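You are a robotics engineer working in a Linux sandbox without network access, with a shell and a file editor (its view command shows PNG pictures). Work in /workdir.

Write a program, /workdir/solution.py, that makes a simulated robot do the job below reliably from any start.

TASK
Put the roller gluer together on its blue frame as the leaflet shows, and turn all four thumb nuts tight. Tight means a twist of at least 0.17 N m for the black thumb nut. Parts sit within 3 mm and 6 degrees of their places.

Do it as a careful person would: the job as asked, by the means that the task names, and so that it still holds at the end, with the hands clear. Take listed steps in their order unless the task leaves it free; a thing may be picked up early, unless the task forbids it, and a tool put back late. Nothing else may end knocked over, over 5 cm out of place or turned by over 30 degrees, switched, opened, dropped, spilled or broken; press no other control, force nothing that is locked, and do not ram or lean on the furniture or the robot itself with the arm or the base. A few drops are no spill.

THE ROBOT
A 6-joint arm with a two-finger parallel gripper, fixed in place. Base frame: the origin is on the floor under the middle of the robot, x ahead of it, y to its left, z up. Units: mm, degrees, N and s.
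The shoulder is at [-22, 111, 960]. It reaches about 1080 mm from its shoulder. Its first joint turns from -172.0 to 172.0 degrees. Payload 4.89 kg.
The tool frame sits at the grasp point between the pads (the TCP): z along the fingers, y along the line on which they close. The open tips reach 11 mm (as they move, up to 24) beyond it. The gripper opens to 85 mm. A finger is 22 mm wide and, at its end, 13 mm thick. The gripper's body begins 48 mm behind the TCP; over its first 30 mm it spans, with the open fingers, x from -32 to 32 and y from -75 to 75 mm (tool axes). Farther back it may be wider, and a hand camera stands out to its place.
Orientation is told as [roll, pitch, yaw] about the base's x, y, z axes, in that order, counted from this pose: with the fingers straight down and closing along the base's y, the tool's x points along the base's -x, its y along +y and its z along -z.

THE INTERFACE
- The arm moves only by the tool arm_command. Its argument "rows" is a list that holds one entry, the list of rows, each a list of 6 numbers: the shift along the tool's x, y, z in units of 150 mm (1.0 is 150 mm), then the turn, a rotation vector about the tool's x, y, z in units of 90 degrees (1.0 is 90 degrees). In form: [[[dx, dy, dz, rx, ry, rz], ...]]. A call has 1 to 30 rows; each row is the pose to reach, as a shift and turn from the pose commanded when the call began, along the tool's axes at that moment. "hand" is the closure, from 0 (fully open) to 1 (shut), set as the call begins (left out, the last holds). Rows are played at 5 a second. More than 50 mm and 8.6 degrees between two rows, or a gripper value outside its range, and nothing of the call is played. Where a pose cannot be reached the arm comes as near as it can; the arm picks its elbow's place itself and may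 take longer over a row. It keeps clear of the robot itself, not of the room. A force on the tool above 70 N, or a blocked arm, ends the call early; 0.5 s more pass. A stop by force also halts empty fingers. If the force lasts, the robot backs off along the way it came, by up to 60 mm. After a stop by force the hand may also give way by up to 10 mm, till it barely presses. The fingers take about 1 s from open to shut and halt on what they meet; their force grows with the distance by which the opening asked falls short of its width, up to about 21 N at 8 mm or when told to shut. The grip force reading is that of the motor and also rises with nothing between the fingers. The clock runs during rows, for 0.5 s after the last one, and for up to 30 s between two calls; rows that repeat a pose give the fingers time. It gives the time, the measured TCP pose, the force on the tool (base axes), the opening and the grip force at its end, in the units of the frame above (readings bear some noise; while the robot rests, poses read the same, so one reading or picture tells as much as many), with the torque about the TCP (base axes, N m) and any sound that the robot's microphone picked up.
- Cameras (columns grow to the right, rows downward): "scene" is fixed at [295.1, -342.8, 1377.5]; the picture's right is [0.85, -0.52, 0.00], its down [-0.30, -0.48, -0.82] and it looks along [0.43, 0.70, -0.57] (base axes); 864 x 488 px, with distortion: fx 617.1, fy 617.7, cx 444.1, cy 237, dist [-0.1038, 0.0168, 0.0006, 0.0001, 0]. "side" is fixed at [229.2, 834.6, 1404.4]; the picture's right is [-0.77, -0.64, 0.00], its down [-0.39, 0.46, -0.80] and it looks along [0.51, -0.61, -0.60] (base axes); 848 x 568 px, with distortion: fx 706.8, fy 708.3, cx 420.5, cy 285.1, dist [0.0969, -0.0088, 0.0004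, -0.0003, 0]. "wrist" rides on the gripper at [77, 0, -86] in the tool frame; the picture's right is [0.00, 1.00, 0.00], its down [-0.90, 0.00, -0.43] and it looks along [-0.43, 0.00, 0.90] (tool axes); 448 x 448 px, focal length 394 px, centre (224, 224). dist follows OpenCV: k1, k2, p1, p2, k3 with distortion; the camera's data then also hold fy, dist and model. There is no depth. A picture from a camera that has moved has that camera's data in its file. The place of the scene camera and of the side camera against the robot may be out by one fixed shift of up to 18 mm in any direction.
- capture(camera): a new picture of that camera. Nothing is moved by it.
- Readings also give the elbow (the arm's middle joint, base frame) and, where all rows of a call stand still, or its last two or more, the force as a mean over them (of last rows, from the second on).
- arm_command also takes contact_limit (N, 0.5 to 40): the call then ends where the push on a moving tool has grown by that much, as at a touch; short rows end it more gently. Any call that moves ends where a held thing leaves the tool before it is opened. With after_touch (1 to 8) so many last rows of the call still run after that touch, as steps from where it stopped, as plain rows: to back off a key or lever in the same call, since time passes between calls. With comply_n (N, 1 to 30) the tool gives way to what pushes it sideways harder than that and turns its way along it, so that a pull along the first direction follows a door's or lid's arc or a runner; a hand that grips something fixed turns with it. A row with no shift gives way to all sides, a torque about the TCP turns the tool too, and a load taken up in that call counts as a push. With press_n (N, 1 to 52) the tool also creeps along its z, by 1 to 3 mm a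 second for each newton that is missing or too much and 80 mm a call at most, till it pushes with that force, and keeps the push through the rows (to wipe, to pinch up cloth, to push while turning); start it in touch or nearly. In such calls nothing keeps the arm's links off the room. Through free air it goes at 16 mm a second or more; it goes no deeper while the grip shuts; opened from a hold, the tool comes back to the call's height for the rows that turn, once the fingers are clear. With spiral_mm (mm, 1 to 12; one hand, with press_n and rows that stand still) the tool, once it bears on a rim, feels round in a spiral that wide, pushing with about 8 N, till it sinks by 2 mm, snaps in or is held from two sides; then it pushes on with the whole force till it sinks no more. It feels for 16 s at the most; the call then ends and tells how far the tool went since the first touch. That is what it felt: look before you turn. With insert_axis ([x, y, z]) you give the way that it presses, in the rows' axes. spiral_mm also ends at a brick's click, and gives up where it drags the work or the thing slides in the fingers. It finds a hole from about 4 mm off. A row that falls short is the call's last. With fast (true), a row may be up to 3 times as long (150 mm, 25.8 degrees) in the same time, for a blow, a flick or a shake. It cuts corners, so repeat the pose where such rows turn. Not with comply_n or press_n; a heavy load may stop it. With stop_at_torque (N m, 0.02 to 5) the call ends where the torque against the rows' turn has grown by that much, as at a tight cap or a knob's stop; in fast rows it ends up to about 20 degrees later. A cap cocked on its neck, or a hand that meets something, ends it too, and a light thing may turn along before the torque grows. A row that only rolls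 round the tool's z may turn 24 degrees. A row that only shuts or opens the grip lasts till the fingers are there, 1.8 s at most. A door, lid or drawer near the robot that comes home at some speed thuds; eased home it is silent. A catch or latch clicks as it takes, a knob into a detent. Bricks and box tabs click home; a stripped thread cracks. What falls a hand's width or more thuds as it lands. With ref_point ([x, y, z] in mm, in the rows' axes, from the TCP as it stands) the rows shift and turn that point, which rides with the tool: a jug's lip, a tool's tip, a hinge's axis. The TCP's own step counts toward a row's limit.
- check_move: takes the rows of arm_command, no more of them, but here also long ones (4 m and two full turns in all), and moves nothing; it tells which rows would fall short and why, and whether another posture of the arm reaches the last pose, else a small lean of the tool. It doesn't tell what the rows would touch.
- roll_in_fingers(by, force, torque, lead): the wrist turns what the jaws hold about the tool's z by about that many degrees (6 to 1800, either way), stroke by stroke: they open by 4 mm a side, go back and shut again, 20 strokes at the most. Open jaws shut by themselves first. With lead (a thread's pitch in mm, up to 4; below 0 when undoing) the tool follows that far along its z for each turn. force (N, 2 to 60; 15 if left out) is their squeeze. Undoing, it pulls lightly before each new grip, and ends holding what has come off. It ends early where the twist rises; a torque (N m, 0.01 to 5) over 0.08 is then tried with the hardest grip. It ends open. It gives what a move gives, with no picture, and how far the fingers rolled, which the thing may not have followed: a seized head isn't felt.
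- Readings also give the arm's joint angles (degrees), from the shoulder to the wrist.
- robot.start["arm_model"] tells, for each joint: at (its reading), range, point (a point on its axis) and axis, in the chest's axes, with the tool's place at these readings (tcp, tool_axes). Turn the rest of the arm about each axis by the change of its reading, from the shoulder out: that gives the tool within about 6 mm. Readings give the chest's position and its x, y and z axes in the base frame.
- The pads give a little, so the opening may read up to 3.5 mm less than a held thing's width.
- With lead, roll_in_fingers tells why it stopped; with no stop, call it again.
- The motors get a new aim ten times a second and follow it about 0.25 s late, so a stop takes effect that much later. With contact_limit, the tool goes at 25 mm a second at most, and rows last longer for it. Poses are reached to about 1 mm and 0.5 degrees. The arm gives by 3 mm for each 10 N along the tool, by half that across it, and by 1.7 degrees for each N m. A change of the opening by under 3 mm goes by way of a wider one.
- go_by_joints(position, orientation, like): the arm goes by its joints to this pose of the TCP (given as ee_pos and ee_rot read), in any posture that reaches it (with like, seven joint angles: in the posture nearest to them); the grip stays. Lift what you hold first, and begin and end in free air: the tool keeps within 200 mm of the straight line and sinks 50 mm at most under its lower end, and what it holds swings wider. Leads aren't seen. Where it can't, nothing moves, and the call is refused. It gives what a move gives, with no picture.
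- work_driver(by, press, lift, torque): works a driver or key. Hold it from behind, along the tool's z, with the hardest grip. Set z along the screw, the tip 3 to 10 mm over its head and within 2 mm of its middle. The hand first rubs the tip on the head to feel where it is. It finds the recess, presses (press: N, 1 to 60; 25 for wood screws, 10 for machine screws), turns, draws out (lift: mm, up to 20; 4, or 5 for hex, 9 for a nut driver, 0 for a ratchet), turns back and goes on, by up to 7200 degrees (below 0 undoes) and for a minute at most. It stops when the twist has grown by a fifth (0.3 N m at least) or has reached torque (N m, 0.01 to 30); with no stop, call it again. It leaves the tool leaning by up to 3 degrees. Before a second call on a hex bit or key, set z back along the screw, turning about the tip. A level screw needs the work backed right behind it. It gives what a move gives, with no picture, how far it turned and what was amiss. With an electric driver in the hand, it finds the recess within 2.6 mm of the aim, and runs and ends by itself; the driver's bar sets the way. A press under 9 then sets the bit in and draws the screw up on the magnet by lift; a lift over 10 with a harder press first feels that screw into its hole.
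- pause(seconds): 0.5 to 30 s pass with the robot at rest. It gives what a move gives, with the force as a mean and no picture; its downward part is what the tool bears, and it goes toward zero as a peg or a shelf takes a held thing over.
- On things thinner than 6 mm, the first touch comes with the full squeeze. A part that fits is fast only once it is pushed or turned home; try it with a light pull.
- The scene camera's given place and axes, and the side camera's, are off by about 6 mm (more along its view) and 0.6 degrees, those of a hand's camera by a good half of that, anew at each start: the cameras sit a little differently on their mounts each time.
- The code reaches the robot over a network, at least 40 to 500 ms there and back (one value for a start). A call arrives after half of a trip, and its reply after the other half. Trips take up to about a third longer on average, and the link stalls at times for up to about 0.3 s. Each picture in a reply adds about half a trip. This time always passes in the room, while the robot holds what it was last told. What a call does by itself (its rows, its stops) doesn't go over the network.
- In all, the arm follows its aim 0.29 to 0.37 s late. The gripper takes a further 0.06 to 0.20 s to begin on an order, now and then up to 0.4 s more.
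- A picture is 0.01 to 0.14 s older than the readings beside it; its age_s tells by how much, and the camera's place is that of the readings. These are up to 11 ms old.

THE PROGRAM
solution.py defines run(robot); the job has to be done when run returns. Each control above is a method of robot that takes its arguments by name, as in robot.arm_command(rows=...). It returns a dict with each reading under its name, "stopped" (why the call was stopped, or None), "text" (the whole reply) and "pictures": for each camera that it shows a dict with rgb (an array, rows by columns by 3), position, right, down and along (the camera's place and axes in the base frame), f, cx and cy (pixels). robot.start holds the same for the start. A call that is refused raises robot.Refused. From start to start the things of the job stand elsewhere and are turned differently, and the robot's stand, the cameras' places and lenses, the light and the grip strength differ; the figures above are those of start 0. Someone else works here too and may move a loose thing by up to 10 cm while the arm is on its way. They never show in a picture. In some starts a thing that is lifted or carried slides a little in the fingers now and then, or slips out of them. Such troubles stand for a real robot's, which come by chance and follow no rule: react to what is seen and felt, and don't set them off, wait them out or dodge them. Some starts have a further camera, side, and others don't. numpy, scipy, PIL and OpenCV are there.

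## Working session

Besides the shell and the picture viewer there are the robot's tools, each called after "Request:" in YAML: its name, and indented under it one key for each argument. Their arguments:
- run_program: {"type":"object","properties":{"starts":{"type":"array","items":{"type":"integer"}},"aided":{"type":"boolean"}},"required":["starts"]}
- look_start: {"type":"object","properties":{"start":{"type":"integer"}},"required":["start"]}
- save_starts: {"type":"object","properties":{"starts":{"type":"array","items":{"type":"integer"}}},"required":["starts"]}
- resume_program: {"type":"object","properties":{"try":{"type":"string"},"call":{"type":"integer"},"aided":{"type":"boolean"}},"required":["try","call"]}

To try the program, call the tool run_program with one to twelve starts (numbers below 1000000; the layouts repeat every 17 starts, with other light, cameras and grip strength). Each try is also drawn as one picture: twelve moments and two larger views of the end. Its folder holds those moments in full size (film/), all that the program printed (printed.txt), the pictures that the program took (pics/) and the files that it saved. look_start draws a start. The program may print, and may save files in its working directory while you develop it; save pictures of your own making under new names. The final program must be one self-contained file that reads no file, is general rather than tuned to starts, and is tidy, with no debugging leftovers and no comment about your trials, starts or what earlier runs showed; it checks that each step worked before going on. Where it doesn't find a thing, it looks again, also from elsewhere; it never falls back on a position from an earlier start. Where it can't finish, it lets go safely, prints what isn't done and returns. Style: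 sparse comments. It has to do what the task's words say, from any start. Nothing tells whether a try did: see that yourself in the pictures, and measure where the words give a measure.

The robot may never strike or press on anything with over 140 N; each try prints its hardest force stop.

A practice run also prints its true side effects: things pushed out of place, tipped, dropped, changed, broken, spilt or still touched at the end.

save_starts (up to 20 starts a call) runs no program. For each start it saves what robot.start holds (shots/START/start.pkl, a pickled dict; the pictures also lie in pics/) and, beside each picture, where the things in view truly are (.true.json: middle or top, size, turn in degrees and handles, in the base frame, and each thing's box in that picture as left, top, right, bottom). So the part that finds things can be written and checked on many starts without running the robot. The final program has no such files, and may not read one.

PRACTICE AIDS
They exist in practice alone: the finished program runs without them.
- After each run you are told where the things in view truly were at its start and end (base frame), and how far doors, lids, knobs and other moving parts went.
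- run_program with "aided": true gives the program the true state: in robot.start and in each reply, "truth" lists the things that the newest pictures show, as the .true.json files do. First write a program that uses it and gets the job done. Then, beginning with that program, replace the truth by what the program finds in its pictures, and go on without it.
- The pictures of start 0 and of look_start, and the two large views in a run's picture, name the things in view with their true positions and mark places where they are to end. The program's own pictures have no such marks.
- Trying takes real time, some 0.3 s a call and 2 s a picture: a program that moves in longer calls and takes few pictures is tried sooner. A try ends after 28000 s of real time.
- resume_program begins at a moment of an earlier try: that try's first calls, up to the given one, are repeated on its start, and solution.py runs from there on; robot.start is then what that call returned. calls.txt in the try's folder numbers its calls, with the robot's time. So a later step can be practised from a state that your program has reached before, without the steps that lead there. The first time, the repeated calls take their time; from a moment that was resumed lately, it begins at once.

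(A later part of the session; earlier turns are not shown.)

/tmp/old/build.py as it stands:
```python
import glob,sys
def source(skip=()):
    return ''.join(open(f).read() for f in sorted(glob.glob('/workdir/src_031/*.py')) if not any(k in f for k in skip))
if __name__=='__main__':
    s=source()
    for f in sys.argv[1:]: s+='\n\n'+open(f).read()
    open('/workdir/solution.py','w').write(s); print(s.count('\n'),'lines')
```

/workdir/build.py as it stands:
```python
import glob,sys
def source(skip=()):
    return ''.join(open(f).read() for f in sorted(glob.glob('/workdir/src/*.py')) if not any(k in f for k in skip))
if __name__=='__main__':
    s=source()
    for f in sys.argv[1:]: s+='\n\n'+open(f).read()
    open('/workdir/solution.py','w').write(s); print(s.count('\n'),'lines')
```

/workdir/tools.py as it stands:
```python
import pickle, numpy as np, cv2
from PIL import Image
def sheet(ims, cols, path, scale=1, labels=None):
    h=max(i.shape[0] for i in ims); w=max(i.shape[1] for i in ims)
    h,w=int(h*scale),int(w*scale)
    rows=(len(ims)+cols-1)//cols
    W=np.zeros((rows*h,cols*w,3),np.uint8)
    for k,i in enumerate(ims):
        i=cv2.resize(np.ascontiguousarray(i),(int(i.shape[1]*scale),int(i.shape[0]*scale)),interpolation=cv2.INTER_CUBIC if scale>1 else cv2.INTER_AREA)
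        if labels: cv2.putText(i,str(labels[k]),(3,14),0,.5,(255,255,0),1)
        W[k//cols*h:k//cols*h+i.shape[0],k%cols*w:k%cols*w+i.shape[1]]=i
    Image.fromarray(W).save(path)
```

```bash
cd /workdir; sleep 60; pgrep -fa t19; tail -2 a.log; cat hook.py | head -80
```

```text
15 15 ['3:lower bearing c26 w19 t5', '9:top bearing c24 w19 t15', '15:feed plate c24 w58 t5', '16:guide bar c41 w18 t30'] 43
16 16 ['1:glue pan c41 w70 t5', '3:lower bearing c52 w34 t5>aside', '9:rubber buffer c9 w18 t0>aside', '10:rubber buffer c11 w18 t0>aside'] 36
# development hook: logging, overlays, state for resume
import pickle, os, time
from PIL import Image
np.set_printoptions(suppress=True, precision=2, linewidth=200)
RESUME = None; LIMIT = [3600]
LOG = open('log.txt', 'w')
TRUTH = [None]; CALLS = [0]; T0 = time.time(); NV = [0]
def log(*a):
    print(f'[{CALLS[0]} {time.time()-T0:.0f}s]', *a, file=LOG, flush=True)
class Spy:
    def __init__(s, r): s._r = r; s.start = r.start; s.Refused = r.Refused
    def __getattr__(s, k):
        f = getattr(s._r, k)
        def g(**kw):
            CALLS[0] += 1
            if time.time() - T0 > LIMIT[0]: LIMIT[0] = 1e9; raise Unfinished('DEV TIME LIMIT')
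            r = f(**kw)
            if r.get('truth'): TRUTH[0] = r['truth']
            if k not in ('capture', 'pause') and (r.get('stopped') and 'as was asked' not in r['stopped'] or k != 'arm_command' or 'spiral_mm' in kw or 'reach' in r['text'] or 'sound' in r['text'].lower() or 'heard' in r['text'].lower()):
                log('  ', k, {a: b for a, b in kw.items() if a != 'rows'}, '->', ' | '.join(l for l in r['text'].split('\n') if not l.startswith(('clock','ee_','joint','elbow','chest','contact_f','ft_','grip_w','grasp_f')))[:500])
            return r
        return g
def brief(v):
    if isinstance(v, Thing): return f'<{v.kind.name} {v.T[:3,3].round(1)}>'
    if isinstance(v, Step): return f'<step {v.kind.name} {v.goal[:3,3]}>'
    if isinstance(v, Plan): return f'<plan c{v.cost:.0f} w{v.width:.0f}/{v.opening:.0f} G{v.G[:3,3].round(0)} t{tilt(v.G):.0f}{"" if v.direct else " ASIDE"}>'
    if isinstance(v, Seat): return f'<seat c{v.cost:.0f} up{v.above:.1f}>'
    if isinstance(v, (bool, np.bool_, int, float, str)) or v is None: return str(v)
    return '.'
def trace(cls, name):
    f = getattr(cls, name)
    def g(self, *a, **k):
        log(name, *map(brief, a))
        try: r = f(self, *a, **k)
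        except Exception as e:
            log('  !!', name, type(e).__name__, e); raise
        if r is not None: log('  =', name, brief(r))
        return r
    setattr(cls, name, g)
for n in 'take close_in lay_down set_aside uncover insert lower recover start_thread tighten seek drag centre_roller second_view withdraw'.split():
    if hasattr(Job, n): trace(Job, n)
trace(Bench, 'lose')
_confirm = Bench.confirm
def confirm(self, thing, a, b):
    n = len(self.things); log('confirm', brief(thing), a.n, b.n); _confirm(self, thing, a, b)
    log('   kept' if len(self.things) == n else '   dropped', brief(self.things[-1]) + f' up{self.things[-1].T[2,:3].round(2)}' if len(self.things) == n else '')
Bench.confirm = confirm
_look = Arm.look
def look(self):
    v = _look(self); NV[0] += 1; v.n = NV[0]; v.call = CALLS[0]
    return v
Arm.look = look
def overlay(view, shape, T, name):
    K = 2; im = cv2.resize(np.clip(view.rgb, 0, 255).astype('u1'), None, fx=K, fy=K, interpolation=cv2.INTER_CUBIC)
    p = apply(T, shape.seen_edges(apply(inv(T), view.eye))[0]); p = p[view.shows(p)]
    for u in (view.project(p) + .5) * K - .5: cv2.circle(im, (int(round(u[0])), int(round(u[1]))), 0, (255, 0, 255), -1)
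    Image.fromarray(im).save(name, quality=92)
LAST = []
_S = Sighting.__init__
def S(self, *a, **k):
    _S(self, *a, **k); LAST.append(self)
Sighting.__init__ = S
def q(): return ' '.join(f'({s.colour:.2f} {s.edges:.2f} {s.ground:.2f} sh{s.share:.1f})' for s in LAST)
def dump(job): return dict(things=[(t.kind and t.kind.name, t.T, t.fitted) for t in job.bench.things], held=job.held and job.bench.things.index(job.held), hold=job.hold)
JOB = [None]
def keep(view, what, **k):
    pickle.dump(dict(rgb=view.rgb.astype('f2'), tool=view.tool, mount=view.mount, width=JOB[0].arm.width, what=what, truth=TRUTH[0], **dump(JOB[0]), **k), open(f'v{view.n:03d}_{what}.pkl', 'wb'))
_vo = Job.view_of
def view_of(self, *a, **k):
    v = _vo(self, *a, **k); keep(v, 'seek'); log('   view', v.n, np.array(a[0]).round(), 'missing', [k.name for k in self.bench.missing()]); return v
Job.view_of = view_of
_stock = Bench.stock
def stock(self, views, tumbled=False):
    old = list(self.things); _stock(self, views, tumbled); new = [t for t in self.things if t not in old]
    if len(old) > 2 and new: log('   found', tumbled, *[brief(t) + f' up{t.T[2,:3].round(2)}' for t in new])
Bench.stock = stock
_accept = Job.accept
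def accept(self, step, thing):
    T = thing.T; r = _accept(self, step, thing)
    if r or gap(T, step.goal)[0] < 30: log('ACCEPT' if r else 'REJECT', len(self.done), step.kind.name, (T - step.goal)[:3, 3])
```

```bash
cd /workdir; rm -rf src_032; cp -r src src_032; python build.py hook.py && python -c "import ast;ast.parse(open('solution.py').read())" && wc -l solution.py; pgrep -fa python | head; df -h /workdir | tail -1
```

```text
2064 lines
2064 solution.py
/dev/vda        252G  7.3G   74G   9% /
```

Request:
run_program:
  starts: [312,313,314,315,316,317,318,319,320,321,322,323]
  aided: false

```text
start 312: the program ran to its end; ended at 1290 s after 287 calls; force stops 0; side effects: none; picture: runs/032_start312/film.png
truly, at the start (base frame, mm): brass lower bearing middle [884.0, 393.0, 750.0], turned -78.0 degrees; brass lower bearing middle [530.0, 286.0, 750.0], turned -36.0 degrees; white middle bearing middle [524.0, 353.0, 760.0], turned -30.0 degrees; white middle bearing middle [686.0, 20.0, 760.0], turned 17.0 degrees; red top bearing middle [617.0, 483.0, 750.0], turned 21.0 degrees; red top bearing middle [596.0, 361.0, 750.0], turned 178.0 degrees; orange glue pan middle [666.0, 342.0, 752.0], turned 24.0 degrees; brass glue roller middle [843.0, 147.0, 766.0], turned 22.0 degrees; green press roller middle [589.0, 69.0, 756.0], turned 86.0 degrees; silver bridge plate middle [787.0, -15.0, 753.0], turned -4.0 degrees; yellow rubber buffer middle [646.0, 49.0, 745.0], turned -4.0 degrees; yellow rubber buffer middle [915.0, 36.0, 745.0], turned -100.0 degrees; cream feed plate middle [815.0, 85.0, 745.0], turned -92.0 degrees; purple guide bar middle [911.0, 168.0, 747.0], turned 18.0 degrees; black thumb nut middle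 [726.0, 77.0, 748.0], turned -33.0 degrees; black thumb nut middle [634.0, -29.0, 748.0], turned -6.0 degrees
truly, at the end (base frame, mm): brass lower bearing middle [675.0, 257.0, 774.0], turned -90.0 degrees; brass lower bearing middle [675.0, 153.0, 774.0], turned -90.0 degrees; white middle bearing middle [674.0, 258.0, 805.0], turned -90.0 degrees; white middle bearing middle [675.0, 153.0, 805.0], turned 90.0 degrees; red top bearing middle [675.0, 258.0, 836.0], turned 90.0 degrees; red top bearing middle [675.0, 153.0, 836.0], turned -90.0 degrees; orange glue pan middle [675.0, 205.0, 764.0], turned 90.0 degrees; brass glue roller middle [674.0, 192.0, 785.0], turned -90.0 degrees; green press roller middle [674.0, 204.0, 825.0], turned -90.0 degrees; silver bridge plate middle [676.0, 206.0, 859.0], turned 90.0 degrees; yellow rubber buffer middle [694.0, 154.0, 859.0], turned -2.0 degrees; yellow rubber buffer middle [656.0, 257.0, 859.0], turned -64.0 degrees; cream feed plate middle [588.0, 196.0, 804.0], turned -90.0 degrees; purple guide bar middle [579.0, 180.0, 816.0], turned 90.0 degrees; black thumb nut middle [694.0, 153.0, 872.0], turned 177.0 degrees; black thumb nut middle [607.0, 179.0, 831.0], turned -55.0 degrees
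solution.py:47: RuntimeWarning: invalid value encountered in matmul
  return np.asarray(points, float) @ T[:3, :3].T + T[:3, 3]
The gluer is together, and its four thumb nuts are tight.
done 18 calls 287 1611s MB 372 cpu 113

start 313: the program ran to its end; ended at 1319 s after 289 calls; force stops 0; side effects: none; picture: runs/032_start313/film.png
truly, at the start (base frame, mm): brass lower bearing middle [775.0, 429.0, 750.0], turned 155.0 degrees; brass lower bearing middle [726.0, 532.0, 750.0], turned -138.0 degrees; white middle bearing middle [961.0, 412.0, 760.0], turned 62.0 degrees; white middle bearing middle [698.0, 441.0, 760.0], turned 20.0 degrees; red top bearing middle [666.0, 500.0, 750.0], turned -160.0 degrees; red top bearing middle [600.0, 135.0, 750.0], turned -109.0 degrees; orange glue pan middle [932.0, 538.0, 752.0], turned 13.0 degrees; brass glue roller middle [888.0, 322.0, 776.0], turned -90.0 degrees; green press roller middle [774.0, 212.0, 756.0], turned 48.0 degrees; silver bridge plate middle [824.0, 89.0, 753.0], turned -6.0 degrees; yellow rubber buffer middle [641.0, 387.0, 745.0], turned 33.0 degrees; yellow rubber buffer middle [962.0, 121.0, 745.0], turned -156.0 degrees; cream feed plate middle [846.0, 180.0, 745.0], turned -95.0 degrees; purple guide bar middle [826.0, 529.0, 747.0], turned -65.0 degrees; black thumb nut middle [593.0, 365.0, 748.0], turned 21.0 degrees; black thumb nut middle [638.0, 227.0, 748.0], turned 138.0 degrees
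truly, at the end (base frame, mm): brass lower bearing middle [725.0, 253.0, 774.0], turned 90.0 degrees; brass lower bearing middle [725.0, 357.0, 774.0], turned -90.0 degrees; white middle bearing middle [725.0, 253.0, 805.0], turned 90.0 degrees; white middle bearing middle [725.0, 358.0, 805.0], turned 90.0 degrees; red top bearing middle [725.0, 253.0, 836.0], turned -90.0 degrees; red top bearing middle [724.0, 358.0, 836.0], turned -90.0 degrees; orange glue pan middle [725.0, 304.0, 764.0], turned 90.0 degrees; brass glue roller middle [725.0, 292.0, 785.0], turned -90.0 degrees; green press roller middle [725.0, 305.0, 825.0], turned 90.0 degrees; silver bridge plate middle [725.0, 306.0, 859.0], turned 90.0 degrees; yellow rubber buffer middle [744.0, 253.0, 859.0], turned 126.0 degrees; yellow rubber buffer middle [706.0, 358.0, 859.0], turned -143.0 degrees; cream feed plate middle [638.0, 295.0, 804.0], turned -90.0 degrees; purple guide bar middle [629.0, 278.0, 816.0], turned -90.0 degrees; black thumb nut middle [744.0, 253.0, 872.0], turned -169.0 degrees; black thumb nut middle [705.0, 357.0, 872.0], turned -79.0 degrees
solution.py:47: RuntimeWarning: invalid value encountered in matmul
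  return np.asarray(points, float) @ T[:3, :3].T + T[:3, 3]
The gluer is together, and its four thumb nuts are tight.
done 18 calls 289 1720s MB 389 cpu 130

start 314: the program ran to its end; ended at 1339 s after 316 calls; force stops 0; side effects: none; picture: runs/032_start314/film.png
truly, at the start (base frame, mm): brass lower bearing middle [521.0, 539.0, 750.0], turned -129.0 degrees; brass lower bearing middle [679.0, 484.0, 750.0], turned 140.0 degrees; white middle bearing middle [571.0, 486.0, 760.0], turned 92.0 degrees; white middle bearing middle [530.0, 383.0, 760.0], turned -108.0 degrees; red top bearing middle [707.0, 550.0, 750.0], turned 39.0 degrees; red top bearing middle [658.0, 403.0, 750.0], turned -49.0 degrees; orange glue pan middle [781.0, 550.0, 752.0], turned 113.0 degrees; brass glue roller middle [779.0, 205.0, 773.0], turned -178.0 degrees; green press roller middle [565.0, 147.0, 756.0], turned -14.0 degrees; silver bridge plate middle [818.0, 97.0, 753.0], turned -11.0 degrees; yellow rubber buffer middle [466.0, 217.0, 745.0], turned 53.0 degrees; yellow rubber buffer middle [472.0, 167.0, 745.0], turned 30.0 degrees; cream feed plate middle [756.0, 212.0, 745.0], turned -103.0 degrees; purple guide bar middle [838.0, 453.0, 747.0], turned -9.0 degrees; black thumb nut middle [563.0, 432.0, 748.0], turned 164.0 degrees; black thumb nut middle [562.0, 87.0, 748.0], turned 13.0 degrees
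truly, at the end (base frame, mm): brass lower bearing middle [625.0, 357.0, 774.0], turned -90.0 degrees; brass lower bearing middle [625.0, 253.0, 774.0], turned 90.0 degrees; white middle bearing middle [625.0, 253.0, 805.0], turned 90.0 degrees; white middle bearing middle [625.0, 357.0, 805.0], turned -90.0 degrees; red top bearing middle [625.0, 357.0, 836.0], turned 90.0 degrees; red top bearing middle [625.0, 253.0, 836.0], turned 90.0 degrees; orange glue pan middle [624.0, 304.0, 764.0], turned 90.0 degrees; brass glue roller middle [625.0, 292.0, 785.0], turned -90.0 degrees; green press roller middle [625.0, 305.0, 825.0], turned 90.0 degrees; silver bridge plate middle [626.0, 306.0, 859.0], turned 90.0 degrees; yellow rubber buffer middle [606.0, 357.0, 859.0], turned 68.0 degrees; yellow rubber buffer middle [644.0, 253.0, 859.0], turned 36.0 degrees; cream feed plate middle [539.0, 295.0, 804.0], turned -90.0 degrees; purple guide bar middle [529.0, 279.0, 816.0], turned 90.0 degrees; black thumb nut middle [605.0, 357.0, 872.0], turned 0.0 degrees; black thumb nut middle [557.0, 279.0, 831.0], turned -46.0 degrees
solution.py:47: RuntimeWarning: invalid value encountered in matmul
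  return np.asarray(points, float) @ T[:3, :3].T + T[:3, 3]
The gluer is together, and its four thumb nuts are tight.
done 18 calls 316 1665s MB 380 cpu 115

start 315: the program ran to its end; ended at 1190 s after 286 calls; force stops 0; side effects: none; picture: runs/032_start315/film.png
truly, at the start (base frame, mm): brass lower bearing middle [597.0, 324.0, 750.0], turned -58.0 degrees; brass lower bearing middle [444.0, 414.0, 750.0], turned -100.0 degrees; white middle bearing middle [612.0, 396.0, 760.0], turned 97.0 degrees; white middle bearing middle [456.0, 357.0, 760.0], turned -113.0 degrees; red top bearing middle [556.0, 393.0, 750.0], turned 85.0 degrees; red top bearing middle [580.0, 435.0, 750.0], turned -100.0 degrees; orange glue pan middle [716.0, 424.0, 752.0], turned -126.0 degrees; brass glue roller middle [674.0, 107.0, 764.0], turned -170.0 degrees; green press roller middle [743.0, 224.0, 762.0], turned -43.0 degrees; silver bridge plate middle [593.0, -7.0, 753.0], turned -8.0 degrees; yellow rubber buffer middle [513.0, 143.0, 745.0], turned 109.0 degrees; yellow rubber buffer middle [655.0, 78.0, 745.0], turned 104.0 degrees; cream feed plate middle [769.0, 110.0, 745.0], turned -98.0 degrees; purple guide bar middle [762.0, 358.0, 747.0], turned -88.0 degrees; black thumb nut middle [461.0, 79.0, 748.0], turned 173.0 degrees; black thumb nut middle [534.0, 336.0, 748.0], turned -42.0 degrees
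truly, at the end (base frame, mm): brass lower bearing middle [575.0, 257.0, 774.0], turned -90.0 degrees; brass lower bearing middle [575.0, 154.0, 774.0], turned -90.0 degrees; white middle bearing middle [575.0, 153.0, 805.0], turned 90.0 degrees; white middle bearing middle [575.0, 258.0, 805.0], turned -90.0 degrees; red top bearing middle [575.0, 153.0, 836.0], turned 90.0 degrees; red top bearing middle [575.0, 258.0, 836.0], turned -90.0 degrees; orange glue pan middle [575.0, 205.0, 764.0], turned -90.0 degrees; brass glue roller middle [575.0, 191.0, 785.0], turned -90.0 degrees; green press roller middle [575.0, 205.0, 825.0], turned 90.0 degrees; silver bridge plate middle [576.0, 205.0, 859.0], turned 90.0 degrees; yellow rubber buffer middle [556.0, 258.0, 859.0], turned 121.0 degrees; yellow rubber buffer middle [594.0, 154.0, 859.0], turned 69.0 degrees; cream feed plate middle [488.0, 196.0, 804.0], turned -90.0 degrees; purple guide bar middle [480.0, 179.0, 816.0], turned -90.0 degrees; black thumb nut middle [507.0, 179.0, 831.0], turned 122.0 degrees; black thumb nut middle [594.0, 153.0, 872.0], turned 130.0 degrees
solution.py:47: RuntimeWarning: invalid value encountered in matmul
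  return np.asarray(points, float) @ T[:3, :3].T + T[:3, 3]
The gluer is together, and its four thumb nuts are tight.
done 18 calls 286 1589s MB 388 cpu 123

start 316: the program ran to its end; ended at 1390 s after 351 calls; force stops 0; side effects: none; picture: runs/032_start316/film.png
truly, at the start (base frame, mm): brass lower bearing middle [629.0, 395.0, 750.0], turned 125.0 degrees; brass lower bearing middle [816.0, 475.0, 750.0], turned 52.0 degrees; white middle bearing middle [927.0, 491.0, 760.0], turned -136.0 degrees; white middle bearing middle [719.0, 123.0, 760.0], turned 104.0 degrees; red top bearing middle [688.0, 390.0, 750.0], turned 61.0 degrees; red top bearing middle [973.0, 269.0, 750.0], turned 105.0 degrees; orange glue pan middle [628.0, 507.0, 752.0], turned -75.0 degrees; brass glue roller middle [869.0, 205.0, 764.0], turned 178.0 degrees; green press roller middle [846.0, 370.0, 756.0], turned 180.0 degrees; silver bridge plate middle [836.0, 44.0, 753.0], turned 0.0 degrees; yellow rubber buffer middle [651.0, 317.0, 745.0], turned 19.0 degrees; yellow rubber buffer middle [584.0, 128.0, 745.0], turned -168.0 degrees; cream feed plate middle [865.0, 134.0, 745.0], turned -92.0 degrees; purple guide bar middle [973.0, 357.0, 747.0], turned -145.0 degrees; black thumb nut middle [570.0, 50.0, 748.0], turned -102.0 degrees; black thumb nut middle [643.0, 144.0, 748.0], turned 129.0 degrees
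truly, at the end (base frame, mm): brass lower bearing middle [725.0, 307.0, 774.0], turned 90.0 degrees; brass lower bearing middle [725.0, 203.0, 774.0], turned 90.0 degrees; white middle bearing middle [725.0, 203.0, 805.0], turned -90.0 degrees; white middle bearing middle [725.0, 307.0, 805.0], turned -90.0 degrees; red top bearing middle [725.0, 307.0, 836.0], turned 90.0 degrees; red top bearing middle [725.0, 203.0, 836.0], turned 90.0 degrees; orange glue pan middle [724.0, 254.0, 764.0], turned -90.0 degrees; brass glue roller middle [726.0, 242.0, 785.0], turned -90.0 degrees; green press roller middle [725.0, 254.0, 825.0], turned -90.0 degrees; silver bridge plate middle [726.0, 256.0, 859.0], turned 90.0 degrees; yellow rubber buffer middle [705.0, 307.0, 859.0], turned 105.0 degrees; yellow rubber buffer middle [745.0, 203.0, 859.0], turned -68.0 degrees; cream feed plate middle [638.0, 245.0, 804.0], turned -90.0 degrees; purple guide bar middle [630.0, 228.0, 816.0], turned -90.0 degrees; black thumb nut middle [744.0, 203.0, 872.0], turned 100.0 degrees; black thumb nut middle [657.0, 229.0, 831.0], turned 134.0 degrees
solution.py:47: RuntimeWarning: invalid value encountered in matmul
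  return np.asarray(points, float) @ T[:3, :3].T + T[:3, 3]
The gluer is together, and its four thumb nuts are tight.
done 18 calls 351 1785s MB 386 cpu 193

start 317: the program ran to its end; ended at 1686 s after 381 calls; force stops 0; side effects: none; picture: runs/032_start317/film.png
truly, at the start (base frame, mm): brass lower bearing middle [814.0, -334.0, 750.0], turned 25.0 degrees; brass lower bearing middle [478.0, -242.0, 750.0], turned -34.0 degrees; white middle bearing middle [642.0, -624.0, 760.0], turned -59.0 degrees; white middle bearing middle [730.0, -281.0, 760.0], turned -60.0 degrees; red top bearing middle [610.0, -283.0, 750.0], turned -173.0 degrees; red top bearing middle [776.0, -411.0, 750.0], turned 129.0 degrees; orange glue pan middle [738.0, -540.0, 752.0], turned 21.0 degrees; brass glue roller middle [573.0, -530.0, 776.0], turned -178.0 degrees; green press roller middle [482.0, -418.0, 768.0], turned -58.0 degrees; silver bridge plate middle [343.0, -459.0, 753.0], turned -87.0 degrees; yellow rubber buffer middle [424.0, -273.0, 745.0], turned -77.0 degrees; yellow rubber buffer middle [365.0, -234.0, 745.0], turned 136.0 degrees; cream feed plate middle [444.0, -498.0, 745.0], turned 9.0 degrees; purple guide bar middle [688.0, -352.0, 747.0], turned -79.0 degrees; black thumb nut middle [540.0, -213.0, 748.0], turned 34.0 degrees; black thumb nut middle [464.0, -357.0, 748.0], turned -67.0 degrees
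truly, at the end (base frame, mm): brass lower bearing middle [607.0, -375.0, 774.0], turned 0.0 degrees; brass lower bearing middle [503.0, -375.0, 774.0], turned 0.0 degrees; white middle bearing middle [607.0, -375.0, 805.0], turned 0.0 degrees; white middle bearing middle [503.0, -375.0, 805.0], turned 0.0 degrees; red top bearing middle [503.0, -375.0, 836.0], turned 0.0 degrees; red top bearing middle [608.0, -375.0, 836.0], turned -180.0 degrees; orange glue pan middle [555.0, -375.0, 764.0], turned -1.0 degrees; brass glue roller middle [542.0, -375.0, 785.0], turned 180.0 degrees; green press roller middle [554.0, -375.0, 825.0], turned 0.0 degrees; silver bridge plate middle [556.0, -376.0, 859.0], turned 0.0 degrees; yellow rubber buffer middle [607.0, -356.0, 859.0], turned -3.0 degrees; yellow rubber buffer middle [503.0, -395.0, 859.0], turned 143.0 degrees; cream feed plate middle [546.0, -287.0, 804.0], turned -180.0 degrees; purple guide bar middle [528.0, -279.0, 816.0], turned 0.0 degrees; black thumb nut middle [607.0, -355.0, 872.0], turned -73.0 degrees; black thumb nut middle [368.0, -384.0, 748.0], turned -116.0 degrees
solution.py:47: RuntimeWarning: invalid value encountered in matmul
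  return np.asarray(points, float) @ T[:3, :3].T + T[:3, 3]
Stopped: the black thumb nut would not go in.
Not fitted: black thumb nut
done 17 calls 381 2298s MB 385 cpu 465

start 318: the program ran to its end; ended at 112 s after 50 calls; force stops 0; side effects: none; picture: runs/032_start318/film.png
truly, at the start (base frame, mm): brass lower bearing middle [831.0, 410.0, 750.0], turned 4.0 degrees; brass lower bearing middle [695.0, 455.0, 750.0], turned -16.0 degrees; white middle bearing middle [774.0, 494.0, 760.0], turned -142.0 degrees; white middle bearing middle [784.0, 628.0, 760.0], turned -146.0 degrees; red top bearing middle [692.0, 564.0, 750.0], turned -76.0 degrees; red top bearing middle [830.0, 567.0, 750.0], turned -156.0 degrees; orange glue pan middle [953.0, 579.0, 752.0], turned 17.0 degrees; brass glue roller middle [843.0, 300.0, 764.0], turned 92.0 degrees; green press roller middle [621.0, 281.0, 756.0], turned 85.0 degrees; silver bridge plate middle [922.0, 168.0, 753.0], turned -5.0 degrees; yellow rubber buffer middle [813.0, 179.0, 745.0], turned 96.0 degrees; yellow rubber buffer middle [1011.0, 276.0, 745.0], turned 78.0 degrees; cream feed plate middle [936.0, 266.0, 745.0], turned -94.0 degrees; purple guide bar middle [969.0, 482.0, 747.0], turned -88.0 degrees; black thumb nut middle [740.0, 164.0, 748.0], turned -34.0 degrees; black thumb nut middle [696.0, 267.0, 748.0], turned 49.0 degrees
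truly, at the end (base frame, mm): brass lower bearing middle [831.0, 410.0, 750.0], turned 4.0 degrees; brass lower bearing middle [695.0, 455.0, 750.0], turned -16.0 degrees; white middle bearing middle [774.0, 494.0, 760.0], turned -142.0 degrees; white middle bearing middle [784.0, 628.0, 760.0], turned -146.0 degrees; red top bearing middle [692.0, 564.0, 750.0], turned -76.0 degrees; red top bearing middle [830.0, 567.0, 750.0], turned -156.0 degrees; orange glue pan middle [953.0, 579.0, 752.0], turned 17.0 degrees; brass glue roller middle [843.0, 300.0, 764.0], turned 92.0 degrees; green press roller middle [621.0, 281.0, 756.0], turned 85.0 degrees; silver bridge plate middle [922.0, 168.0, 753.0], turned -5.0 degrees; yellow rubber buffer middle [813.0, 179.0, 745.0], turned 96.0 degrees; yellow rubber buffer middle [1011.0, 276.0, 745.0], turned 78.0 degrees; cream feed plate middle [936.0, 266.0, 745.0], turned -94.0 degrees; purple guide bar middle [969.0, 482.0, 747.0], turned -88.0 degrees; black thumb nut middle [740.0, 164.0, 748.0], turned -34.0 degrees; black thumb nut middle [696.0, 267.0, 748.0], turned 49.0 degrees
Stopped: the blue frame was not found.
Not fitted: orange glue pan, brass lower bearing, brass lower bearing, brass glue roller, white middle bearing, white middle bearing, green press roller, red top bearing, red top bearing, silver bridge plate, yellow rubber buffer, yellow rubber buffer, black thumb nut, black thumb nut, cream feed plate, purple guide bar, black thumb nut, black thumb nut
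done 0 calls 50 129s MB 191 cpu 8

start 319: the program ran to its end; ended at 142 s after 62 calls; force stops 0; side effects: none; picture: runs/032_start319/film.png
truly, at the start (base frame, mm): brass lower bearing middle [751.0, 479.0, 750.0], turned 55.0 degrees; brass lower bearing middle [571.0, 463.0, 750.0], turned 128.0 degrees; white middle bearing middle [561.0, 414.0, 760.0], turned 73.0 degrees; white middle bearing middle [693.0, 476.0, 760.0], turned -4.0 degrees; red top bearing middle [538.0, 604.0, 750.0], turned 1.0 degrees; red top bearing middle [834.0, 564.0, 750.0], turned 58.0 degrees; orange glue pan middle [911.0, 588.0, 752.0], turned -92.0 degrees; brass glue roller middle [903.0, 329.0, 764.0], turned -70.0 degrees; green press roller middle [747.0, 372.0, 761.0], turned 55.0 degrees; silver bridge plate middle [821.0, 154.0, 753.0], turned -14.0 degrees; yellow rubber buffer middle [592.0, 271.0, 745.0], turned -28.0 degrees; yellow rubber buffer middle [545.0, 162.0, 745.0], turned -38.0 degrees; cream feed plate middle [855.0, 251.0, 745.0], turned -81.0 degrees; purple guide bar middle [609.0, 574.0, 747.0], turned -164.0 degrees; black thumb nut middle [675.0, 223.0, 748.0], turned -2.0 degrees; black thumb nut middle [621.0, 198.0, 748.0], turned 170.0 degrees
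truly, at the end (base frame, mm): brass lower bearing middle [751.0, 479.0, 750.0], turned 55.0 degrees; brass lower bearing middle [571.0, 463.0, 750.0], turned 128.0 degrees; white middle bearing middle [561.0, 414.0, 760.0], turned 73.0 degrees; white middle bearing middle [693.0, 476.0, 760.0], turned -4.0 degrees; red top bearing middle [538.0, 604.0, 750.0], turned 1.0 degrees; red top bearing middle [834.0, 564.0, 750.0], turned 58.0 degrees; orange glue pan middle [911.0, 588.0, 752.0], turned -92.0 degrees; brass glue roller middle [903.0, 329.0, 764.0], turned -70.0 degrees; green press roller middle [747.0, 372.0, 761.0], turned 55.0 degrees; silver bridge plate middle [821.0, 154.0, 753.0], turned -14.0 degrees; yellow rubber buffer middle [592.0, 271.0, 745.0], turned -28.0 degrees; yellow rubber buffer middle [545.0, 162.0, 745.0], turned -38.0 degrees; cream feed plate middle [855.0, 251.0, 745.0], turned -81.0 degrees; purple guide bar middle [609.0, 574.0, 747.0], turned -164.0 degrees; black thumb nut middle [675.0, 223.0, 748.0], turned -2.0 degrees; black thumb nut middle [621.0, 198.0, 748.0], turned 170.0 degrees
Stopped: the blue frame was not found.
Not fitted: orange glue pan, brass lower bearing, brass lower bearing, brass glue roller, white middle bearing, white middle bearing, green press roller, red top bearing, red top bearing, silver bridge plate, yellow rubber buffer, yellow rubber buffer, black thumb nut, black thumb nut, cream feed plate, purple guide bar, black thumb nut, black thumb nut
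done 0 calls 62 173s MB 191 cpu 10

start 320: the program ran to its end; ended at 1436 s after 324 calls; force stops 0; side effects: none; picture: runs/032_start320/film.png
truly, at the start (base frame, mm): brass lower bearing middle [799.0, -145.0, 750.0], turned 80.0 degrees; brass lower bearing middle [809.0, 162.0, 750.0], turned -138.0 degrees; white middle bearing middle [572.0, -152.0, 760.0], turned -179.0 degrees; white middle bearing middle [759.0, -24.0, 760.0], turned -166.0 degrees; red top bearing middle [683.0, 188.0, 750.0], turned -171.0 degrees; red top bearing middle [677.0, -171.0, 750.0], turned 157.0 degrees; orange glue pan middle [852.0, -56.0, 752.0], turned -12.0 degrees; brass glue roller middle [527.0, 121.0, 764.0], turned -104.0 degrees; green press roller middle [870.0, 74.0, 756.0], turned 166.0 degrees; silver bridge plate middle [397.0, -54.0, 753.0], turned -100.0 degrees; yellow rubber buffer middle [480.0, 175.0, 745.0], turned -114.0 degrees; yellow rubber buffer middle [352.0, 178.0, 745.0], turned 175.0 degrees; cream feed plate middle [502.0, -70.0, 745.0], turned -171.0 degrees; purple guide bar middle [748.0, -129.0, 747.0], turned 10.0 degrees; black thumb nut middle [519.0, 239.0, 748.0], turned 17.0 degrees; black thumb nut middle [404.0, 127.0, 748.0], turned -157.0 degrees
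truly, at the end (base frame, mm): brass lower bearing middle [553.0, 75.0, 774.0], turned 0.0 degrees; brass lower bearing middle [657.0, 75.0, 774.0], turned 180.0 degrees; white middle bearing middle [657.0, 75.0, 805.0], turned -180.0 degrees; white middle bearing middle [553.0, 75.0, 805.0], turned 0.0 degrees; red top bearing middle [553.0, 75.0, 836.0], turned 0.0 degrees; red top bearing middle [658.0, 75.0, 836.0], turned 180.0 degrees; orange glue pan middle [605.0, 76.0, 764.0], turned 0.0 degrees; brass glue roller middle [592.0, 76.0, 785.0], turned -180.0 degrees; green press roller middle [605.0, 75.0, 825.0], turned 180.0 degrees; silver bridge plate middle [606.0, 75.0, 859.0], turned 0.0 degrees; yellow rubber buffer middle [657.0, 94.0, 859.0], turned -99.0 degrees; yellow rubber buffer middle [553.0, 56.0, 859.0], turned 158.0 degrees; cream feed plate middle [597.0, 162.0, 804.0], turned 180.0 degrees; purple guide bar middle [578.0, 170.0, 816.0], turned -1.0 degrees; black thumb nut middle [579.0, 143.0, 831.0], turned -132.0 degrees; black thumb nut middle [657.0, 95.0, 872.0], turned 65.0 degrees
solution.py:47: RuntimeWarning: invalid value encountered in matmul
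  return np.asarray(points, float) @ T[:3, :3].T + T[:3, 3]
The gluer is together, and its four thumb nuts are tight.
done 18 calls 324 1746s MB 369 cpu 137

start 321: the program ran to its end; ended at 1314 s after 275 calls; force stops 0; side effects: none; picture: runs/032_start321/film.png
truly, at the start (base frame, mm): brass lower bearing middle [709.0, 450.0, 750.0], turned -137.0 degrees; brass lower bearing middle [599.0, 193.0, 750.0], turned -146.0 degrees; white middle bearing middle [852.0, 450.0, 760.0], turned 49.0 degrees; white middle bearing middle [632.0, 441.0, 760.0], turned -108.0 degrees; red top bearing middle [913.0, 493.0, 750.0], turned 111.0 degrees; red top bearing middle [768.0, 507.0, 750.0], turned -40.0 degrees; orange glue pan middle [636.0, 365.0, 752.0], turned -78.0 degrees; brass glue roller middle [875.0, 67.0, 764.0], turned 104.0 degrees; green press roller middle [674.0, 74.0, 756.0], turned -145.0 degrees; silver bridge plate middle [919.0, 114.0, 753.0], turned 115.0 degrees; yellow rubber buffer middle [732.0, 132.0, 745.0], turned 43.0 degrees; yellow rubber buffer middle [785.0, 34.0, 745.0], turned 102.0 degrees; cream feed plate middle [803.0, 149.0, 745.0], turned 171.0 degrees; purple guide bar middle [963.0, 398.0, 747.0], turned -9.0 degrees; black thumb nut middle [581.0, 19.0, 748.0], turned 97.0 degrees; black thumb nut middle [576.0, 108.0, 748.0], turned 71.0 degrees
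truly, at the end (base frame, mm): brass lower bearing middle [725.0, 307.0, 774.0], turned -90.0 degrees; brass lower bearing middle [725.0, 203.0, 774.0], turned -90.0 degrees; white middle bearing middle [725.0, 203.0, 805.0], turned 90.0 degrees; white middle bearing middle [725.0, 307.0, 805.0], turned -90.0 degrees; red top bearing middle [725.0, 203.0, 836.0], turned 90.0 degrees; red top bearing middle [725.0, 307.0, 836.0], turned -90.0 degrees; orange glue pan middle [725.0, 254.0, 764.0], turned -90.0 degrees; brass glue roller middle [724.0, 243.0, 785.0], turned -90.0 degrees; green press roller middle [725.0, 254.0, 825.0], turned -90.0 degrees; silver bridge plate middle [726.0, 256.0, 859.0], turned -90.0 degrees; yellow rubber buffer middle [744.0, 203.0, 859.0], turned -47.0 degrees; yellow rubber buffer middle [705.0, 307.0, 859.0], turned -140.0 degrees; cream feed plate middle [638.0, 246.0, 804.0], turned -90.0 degrees; purple guide bar middle [629.0, 230.0, 816.0], turned 90.0 degrees; black thumb nut middle [705.0, 307.0, 872.0], turned -89.0 degrees; black thumb nut middle [744.0, 203.0, 872.0], turned -114.0 degrees
solution.py:47: RuntimeWarning: invalid value encountered in matmul
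  return np.asarray(points, float) @ T[:3, :3].T + T[:3, 3]
The gluer is together, and its four thumb nuts are tight.
done 18 calls 275 1640s MB 378 cpu 127

start 322: the program ran to its end; ended at 1242 s after 300 calls; force stops 0; side effects: none; picture: runs/032_start322/film.png
truly, at the start (base frame, mm): brass lower bearing middle [596.0, 81.0, 750.0], turned -98.0 degrees; brass lower bearing middle [686.0, 353.0, 750.0], turned -53.0 degrees; white middle bearing middle [617.0, 342.0, 760.0], turned -165.0 degrees; white middle bearing middle [927.0, 15.0, 760.0], turned -11.0 degrees; red top bearing middle [696.0, 406.0, 750.0], turned 60.0 degrees; red top bearing middle [616.0, 426.0, 750.0], turned 0.0 degrees; orange glue pan middle [556.0, 415.0, 752.0], turned 176.0 degrees; brass glue roller middle [630.0, -18.0, 764.0], turned 44.0 degrees; green press roller middle [783.0, 354.0, 756.0], turned -76.0 degrees; silver bridge plate middle [800.0, -45.0, 753.0], turned -2.0 degrees; yellow rubber buffer middle [729.0, 162.0, 745.0], turned -13.0 degrees; yellow rubber buffer middle [720.0, 70.0, 745.0], turned 91.0 degrees; cream feed plate middle [802.0, 55.0, 745.0], turned -73.0 degrees; purple guide bar middle [891.0, 357.0, 747.0], turned -37.0 degrees; black thumb nut middle [591.0, 209.0, 748.0], turned -61.0 degrees; black thumb nut middle [518.0, -5.0, 748.0], turned -129.0 degrees
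truly, at the end (base frame, mm): brass lower bearing middle [675.0, 103.0, 774.0], turned -90.0 degrees; brass lower bearing middle [675.0, 207.0, 774.0], turned -90.0 degrees; white middle bearing middle [675.0, 103.0, 805.0], turned -90.0 degrees; white middle bearing middle [675.0, 208.0, 805.0], turned 90.0 degrees; red top bearing middle [675.0, 208.0, 836.0], turned 90.0 degrees; red top bearing middle [674.0, 103.0, 836.0], turned 90.0 degrees; orange glue pan middle [675.0, 155.0, 764.0], turned -90.0 degrees; brass glue roller middle [675.0, 142.0, 785.0], turned -90.0 degrees; green press roller middle [675.0, 155.0, 825.0], turned 90.0 degrees; silver bridge plate middle [675.0, 156.0, 859.0], turned 91.0 degrees; yellow rubber buffer middle [695.0, 103.0, 859.0], turned -36.0 degrees; yellow rubber buffer middle [655.0, 207.0, 859.0], turned 80.0 degrees; cream feed plate middle [588.0, 146.0, 804.0], turned -90.0 degrees; purple guide bar middle [580.0, 129.0, 816.0], turned -90.0 degrees; black thumb nut middle [552.0, 129.0, 831.0], turned -89.0 degrees; black thumb nut middle [655.0, 207.0, 872.0], turned 70.0 degrees
solution.py:47: RuntimeWarning: invalid value encountered in matmul
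  return np.asarray(points, float) @ T[:3, :3].T + T[:3, 3]
The gluer is together, and its four thumb nuts are tight.
done 18 calls 300 1562s MB 377 cpu 125

start 323: the program ran to its end; ended at 1229 s after 280 calls; force stops 0; side effects: none; picture: runs/032_start323/film.png
truly, at the start (base frame, mm): brass lower bearing middle [927.0, 330.0, 750.0], turned 179.0 degrees; brass lower bearing middle [548.0, 474.0, 750.0], turned 107.0 degrees; white middle bearing middle [610.0, 461.0, 760.0], turned 171.0 degrees; white middle bearing middle [816.0, 442.0, 760.0], turned 128.0 degrees; red top bearing middle [611.0, 379.0, 750.0], turned -11.0 degrees; red top bearing middle [671.0, 533.0, 750.0], turned 111.0 degrees; orange glue pan middle [691.0, 431.0, 752.0], turned -78.0 degrees; brass glue roller middle [825.0, 266.0, 776.0], turned -93.0 degrees; green press roller middle [678.0, 121.0, 756.0], turned 62.0 degrees; silver bridge plate middle [830.0, 38.0, 753.0], turned 1.0 degrees; yellow rubber buffer middle [552.0, 187.0, 745.0], turned -122.0 degrees; yellow rubber buffer middle [757.0, 130.0, 745.0], turned 97.0 degrees; cream feed plate middle [836.0, 135.0, 745.0], turned -92.0 degrees; purple guide bar middle [546.0, 380.0, 747.0], turned 156.0 degrees; black thumb nut middle [704.0, 102.0, 748.0], turned 46.0 degrees; black thumb nut middle [708.0, 374.0, 748.0], turned 97.0 degrees
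truly, at the end (base frame, mm): brass lower bearing middle [675.0, 203.0, 774.0], turned 90.0 degrees; brass lower bearing middle [675.0, 307.0, 774.0], turned 90.0 degrees; white middle bearing middle [675.0, 203.0, 805.0], turned 90.0 degrees; white middle bearing middle [675.0, 307.0, 805.0], turned 90.0 degrees; red top bearing middle [675.0, 203.0, 836.0], turned -90.0 degrees; red top bearing middle [675.0, 307.0, 836.0], turned 90.0 degrees; orange glue pan middle [674.0, 256.0, 764.0], turned 90.0 degrees; brass glue roller middle [675.0, 241.0, 785.0], turned -90.0 degrees; green press roller middle [675.0, 255.0, 825.0], turned 90.0 degrees; silver bridge plate middle [675.0, 256.0, 859.0], turned 91.0 degrees; yellow rubber buffer middle [655.0, 307.0, 859.0], turned 1.0 degrees; yellow rubber buffer middle [695.0, 204.0, 859.0], turned 112.0 degrees; cream feed plate middle [588.0, 245.0, 804.0], turned -90.0 degrees; purple guide bar middle [580.0, 229.0, 816.0], turned 90.0 degrees; black thumb nut middle [607.0, 229.0, 831.0], turned -106.0 degrees; black thumb nut middle [552.0, 229.0, 831.0], turned -103.0 degrees
solution.py:47: RuntimeWarning: invalid value encountered in matmul
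  return np.asarray(points, float) @ T[:3, :3].T + T[:3, 3]
The gluer is together, and its four thumb nuts are tight.
done 18 calls 280 1571s MB 383 cpu 104
```

```bash
cd /workdir; ls runs/032_start318 runs/032_start318/pics | head -60; cat runs/032_start318/log.txt | head -50; cat runs/032_start318/calls.txt | head -60
```

```text
runs/032_start318:
calls.txt
film
film.png
log.txt
pics
printed.txt
solution.py

runs/032_start318/pics:
000_scene.json
000_scene.png
000_side.json
000_side.png
000_wrist.json
000_wrist.png
002_wrist.json
002_wrist.png
005_wrist.json
005_wrist.png
007_wrist.json
007_wrist.png
010_wrist.json
010_wrist.png
014_wrist.json
014_wrist.png
017_wrist.json
017_wrist.png
019_wrist.json
019_wrist.png
022_wrist.json
022_wrist.png
024_wrist.json
024_wrist.png
028_wrist.json
028_wrist.png
031_wrist.json
031_wrist.png
033_wrist.json
033_wrist.png
035_wrist.json
035_wrist.png
038_wrist.json
038_wrist.png
040_wrist.json
040_wrist.png
043_wrist.json
043_wrist.png
047_wrist.json
047_wrist.png
050_wrist.json
050_wrist.png
053_wrist.json
053_wrist.png
056_wrist.json
056_wrist.png
060_wrist.json
060_wrist.png
064_wrist.json
064_wrist.png
[47 125s]    arm_command {} -> out of reach, approached as far as the arm can: row 19 (row 19: the arm would meet the robot's body; short by 11.0 mm and 2.0 degrees)
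[47 125s]       play False to [ 227.61 -614.3   280.93] err [ -2.92 898.69   0.73] 124.09 f [ 0.6 -0.1  0.2]
[48 127s]    arm_command {} -> out of reach, approached as far as the arm can: row 1 (row 1: the arm would meet the robot's body; short by 10.0 mm and 0.0 degrees)
[48 127s]       play False to [224.69 284.39 311.65] err [  0.    0.1 -30. ] 0.15 f [-0.1  0.2  0.9]
[49 128s] withdraw
[50 129s] END done 0
1 4.3 s arm_command
2 4.4 s capture
3 6.5 s arm_command
4 6.6 s capture
5 10.8 s arm_command
6 10.8 s capture
7 14.0 s arm_command
8 14.1 s capture
9 20.9 s arm_command
10 23.6 s arm_command
11 23.7 s capture
12 28.9 s arm_command
13 29.0 s capture
14 31.1 s arm_command
15 31.1 s capture
16 35.3 s arm_command
17 35.4 s capture
18 38.6 s arm_command
19 38.6 s capture
20 45.4 s arm_command
21 48.1 s arm_command
22 48.2 s capture
23 54.3 s arm_command
24 54.4 s capture
25 56.2 s arm_command
26 56.2 s capture
27 58.9 s arm_command
28 59.0 s capture
29 61.3 s arm_command
30 61.4 s capture
31 65.6 s arm_command
32 65.7 s capture
33 68.9 s arm_command
34 69.0 s capture
35 75.7 s arm_command
36 78.5 s arm_command
37 78.5 s capture
38 85.3 s arm_command
39 85.4 s capture
40 90.8 s arm_command
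41 90.9 s capture
42 97.2 s arm_command
43 97.3 s capture
44 104.4 s arm_command
45 105.3 s arm_command
46 105.3 s capture
47 110.0 s arm_command
48 110.9 s arm_command
49 111.0 s capture
50 112.3 s arm_command
```

View /workdir/runs/032_start318/film.png

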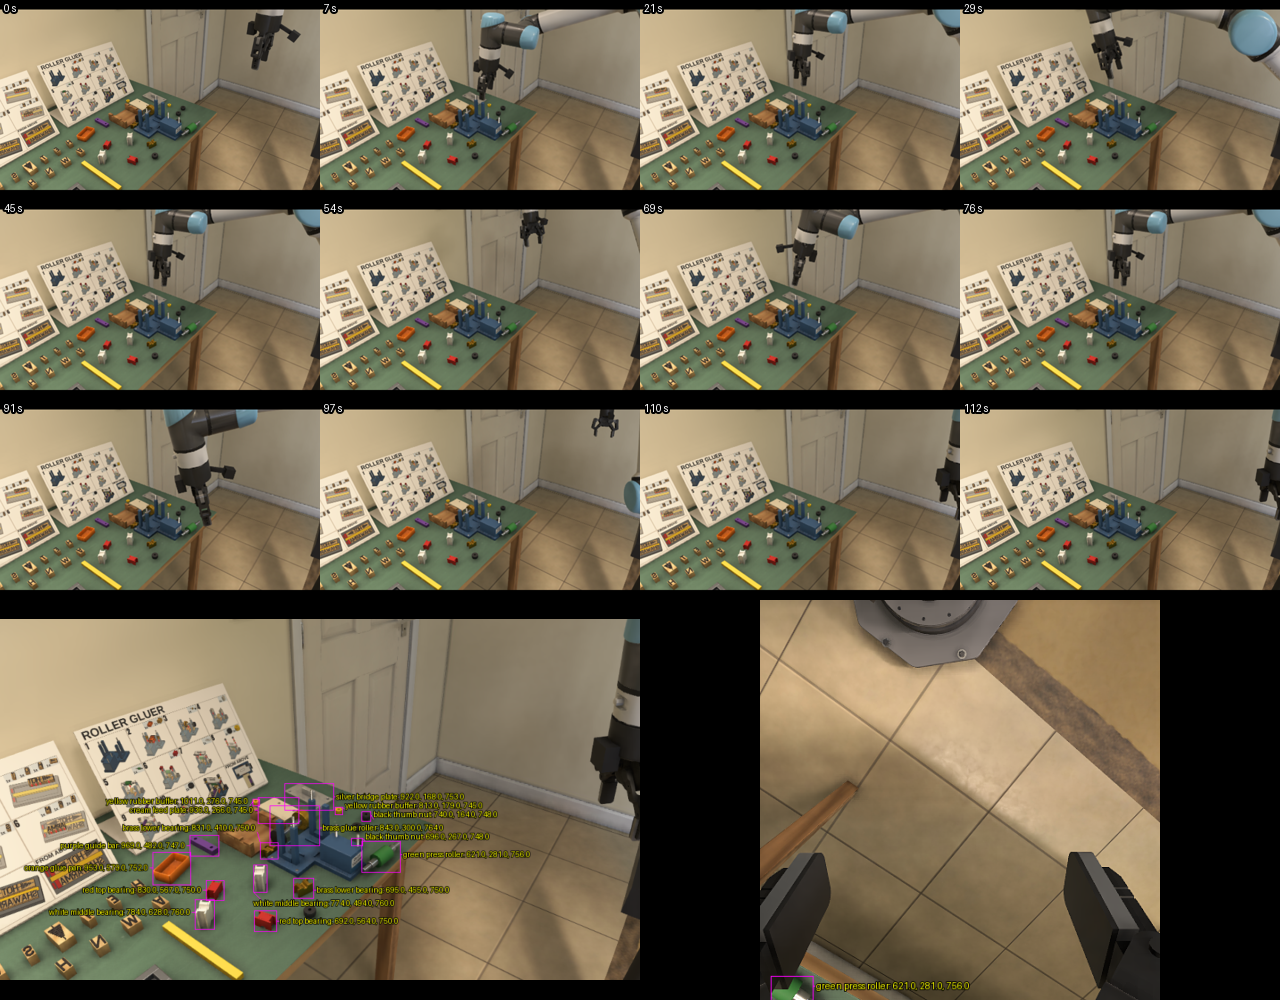

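```bash
cd /workdir; cat dev.py; cat sv2.py; cat runs/032_start318/pics/002_wrist.json; ls runs/032_start319/pics | grep png
```

```text
# dev helpers: `from dev import *` gives the whole program plus drawing tools
import build, ld, pickle, time, json, glob
from tools import sheet
open('/tmp/_sol.py','w').write(build.source())
exec(compile(build.source(),'/tmp/_sol.py','exec'))
np.set_printoptions(suppress=True,precision=2,linewidth=200)
def draw(view,things,K=2,col=(255,0,255),im=None,crop=None):
    if im is None: im=cv2.resize(np.clip(view.rgb,0,255).astype('u1'),None,fx=K,fy=K,interpolation=cv2.INTER_CUBIC)
    for th in things:
        p=apply(th.T,th.shape.seen_edges(apply(inv(th.T),view.eye))[0])
        p=p[apply(inv(view.T),p)[:,2]>5]
        for u in (view.project(p)+.5)*K-.5:
            if abs(u).max()<5000: cv2.circle(im,(int(round(u[0])),int(round(u[1]))),1 if K>2 else 0,col,-1)
    if crop is not None:
        c=((view.project(crop[0])+.5)*K).astype(int); h=int(crop[1]*K); im=np.pad(im,((h,h),(h,h),(0,0))); c=np.clip(c,0,im.shape[0]-2*h); im=im[c[1]:c[1]+2*h,c[0]:c[0]+2*h]
    return im
KN={k.name:k for k in KINDS}
def load_view(path):
    d=pickle.load(open(path,'rb')); v=View.__new__(View)
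    v.rgb=balanced(d['rgb'].astype('f4')); v.f=np.array([394.2,394.2]); v.centre=np.array([223.5,223.5]); v.size=np.array([448,448])
    v.tool,v.mount,v.fingers=d['tool'],d['mount'],hand_shape(round(d['width']),False)
    th=[Thing(FRAME if i==0 else KN[n].shape if n else CRADLE,T,KN.get(n)) for i,(n,T,f) in enumerate(d['things'])]
    for t,(n,T,f) in zip(th,d['things']): t.fitted=f
    return v,th,d
# survey sets (raw pictures) from runs; frame pose + mount cached
from dev import *
from PIL import Image
import os
def raw(run):
    fs=sorted(glob.glob(f'runs/{run}/pics/*_wrist.json'))[1:]; out=[]
    for f in fs:
        j=json.load(open(f)); j['rgb']=np.array(Image.open(f[:-5]+'.png').convert('RGB')); out.append(j)
    return out
def pics(name):
    if isinstance(name,int): return [dict(p,w=w) for n,p,T,w in ld.shots(name)]
    return raw(name)[:10]
def setup(name):
    P=pics(name); c=f'cache/{name}.pkl'; mount=GIVEN_MOUNT.copy(); V=[View(p,flat(0,0,-BENCH),mount,p.get('w',85)) for p in P]
    if os.path.exists(c): F,m=pickle.load(open(c,'rb')); mount[:]=m
    else:
        p=max(blobs(V[0],'blue',75,30),key=lambda b:b[0])[1]
        g=scan(FRAME,V[0],[flat(p[0],p[1],0,a)@flat(0,25,0) for a in range(0,360,15)],24)
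        F,sc=search(FRAME,g[0][1],V[:5],leeway((5,5,3),(0,0,4)))
        F,su=calibrate(mount,F,V[:5],(8,6,4,3,2)); F,su=calibrate(mount,F,V,(4,3,2,2,1.5,1.5)); pickle.dump((F,mount),open(c,'wb'))
    for v in V: v.tool=inv(F)@v.tool
    return V,flat(0,0,BENCH)@F
def layout(name): return name%17 if isinstance(name,int) else int(name.split('start')[1])%17
def sets(): return list(range(17))+[os.path.basename(d) for d in sorted(glob.glob('runs/*')) if os.path.exists(d+'/log.txt') and int(os.path.basename(d)[:3])>=19 and os.path.exists(d+'/truth0.pkl')]
if __name__=='__main__':
    import sys
    for name in eval(sys.argv[1]):
        V,F=setup(name); t=time.time(); B=Bench(); B.find_cradle(V); B.stock(V); B.stock(V); t=time.time()-t; msg=[]
        for tr in ld.truth(layout(name)):
            k=KN[tr['name']]; c=apply(inv(F),tr['centre']); cand=B.loose(k)
            if not cand: msg.append('MISSING '+k.name); continue
            th=min(cand,key=lambda x:norm(x.T[:3,3]-c)); e=norm(apply(th.T,(13.5*(k is GLUE_ROLLER),0,0))-c); per=360 if k in(GLUE_ROLLER,FEED) else 180
            ya=0 if k.spin is Z else (yaw_of((F@th.T)[:,0])-tr['yaw']+per/2)%per-per/2
            if e>2.7 or abs(ya)>3: msg.append(f'{k.name} off {e:.1f} yaw {ya:.0f}')
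        S=[Sighting(th.kind,th.T,V,ON_BENCH,B.others(th),(1.5,)) for th in B.loose()]
        if len(B.things)==20 and not msg: pickle.dump([(th.kind and th.kind.name,th.T) for th in B.things],open(f'cache/things{layout(name)}.pkl','wb'))
        print(name,len(B.things),msg,[(th.kind.name.split()[-2],np.round([x.colour,x.edges,x.ground],2).tolist()) for x,th in sorted(zip(S,B.loose()),key=lambda a:a[0].merit)[:1]],round(t),flush=True)
{"position": [671.9, 343.4, 1125.0], "right": [-0.3071, 0.9517, -0.0018], "down": [0.9351, 0.3021, 0.185], "along": [0.1765, 0.0551, -0.9827], "f": 394.2, "cx": 224.0, "cy": 224.0, "age_s": 0.11}000_scene.png
000_side.png
000_wrist.png
003_wrist.png
005_wrist.png
008_wrist.png
010_wrist.png
014_wrist.png
017_wrist.png
019_wrist.png
022_wrist.png
024_wrist.png
028_wrist.png
031_wrist.png
034_wrist.png
038_wrist.png
041_wrist.png
044_wrist.png
046_wrist.png
049_wrist.png
051_wrist.png
055_wrist.png
058_wrist.png
062_wrist.png
066_wrist.png
068_wrist.png
071_wrist.png
073_wrist.png
077_wrist.png
```

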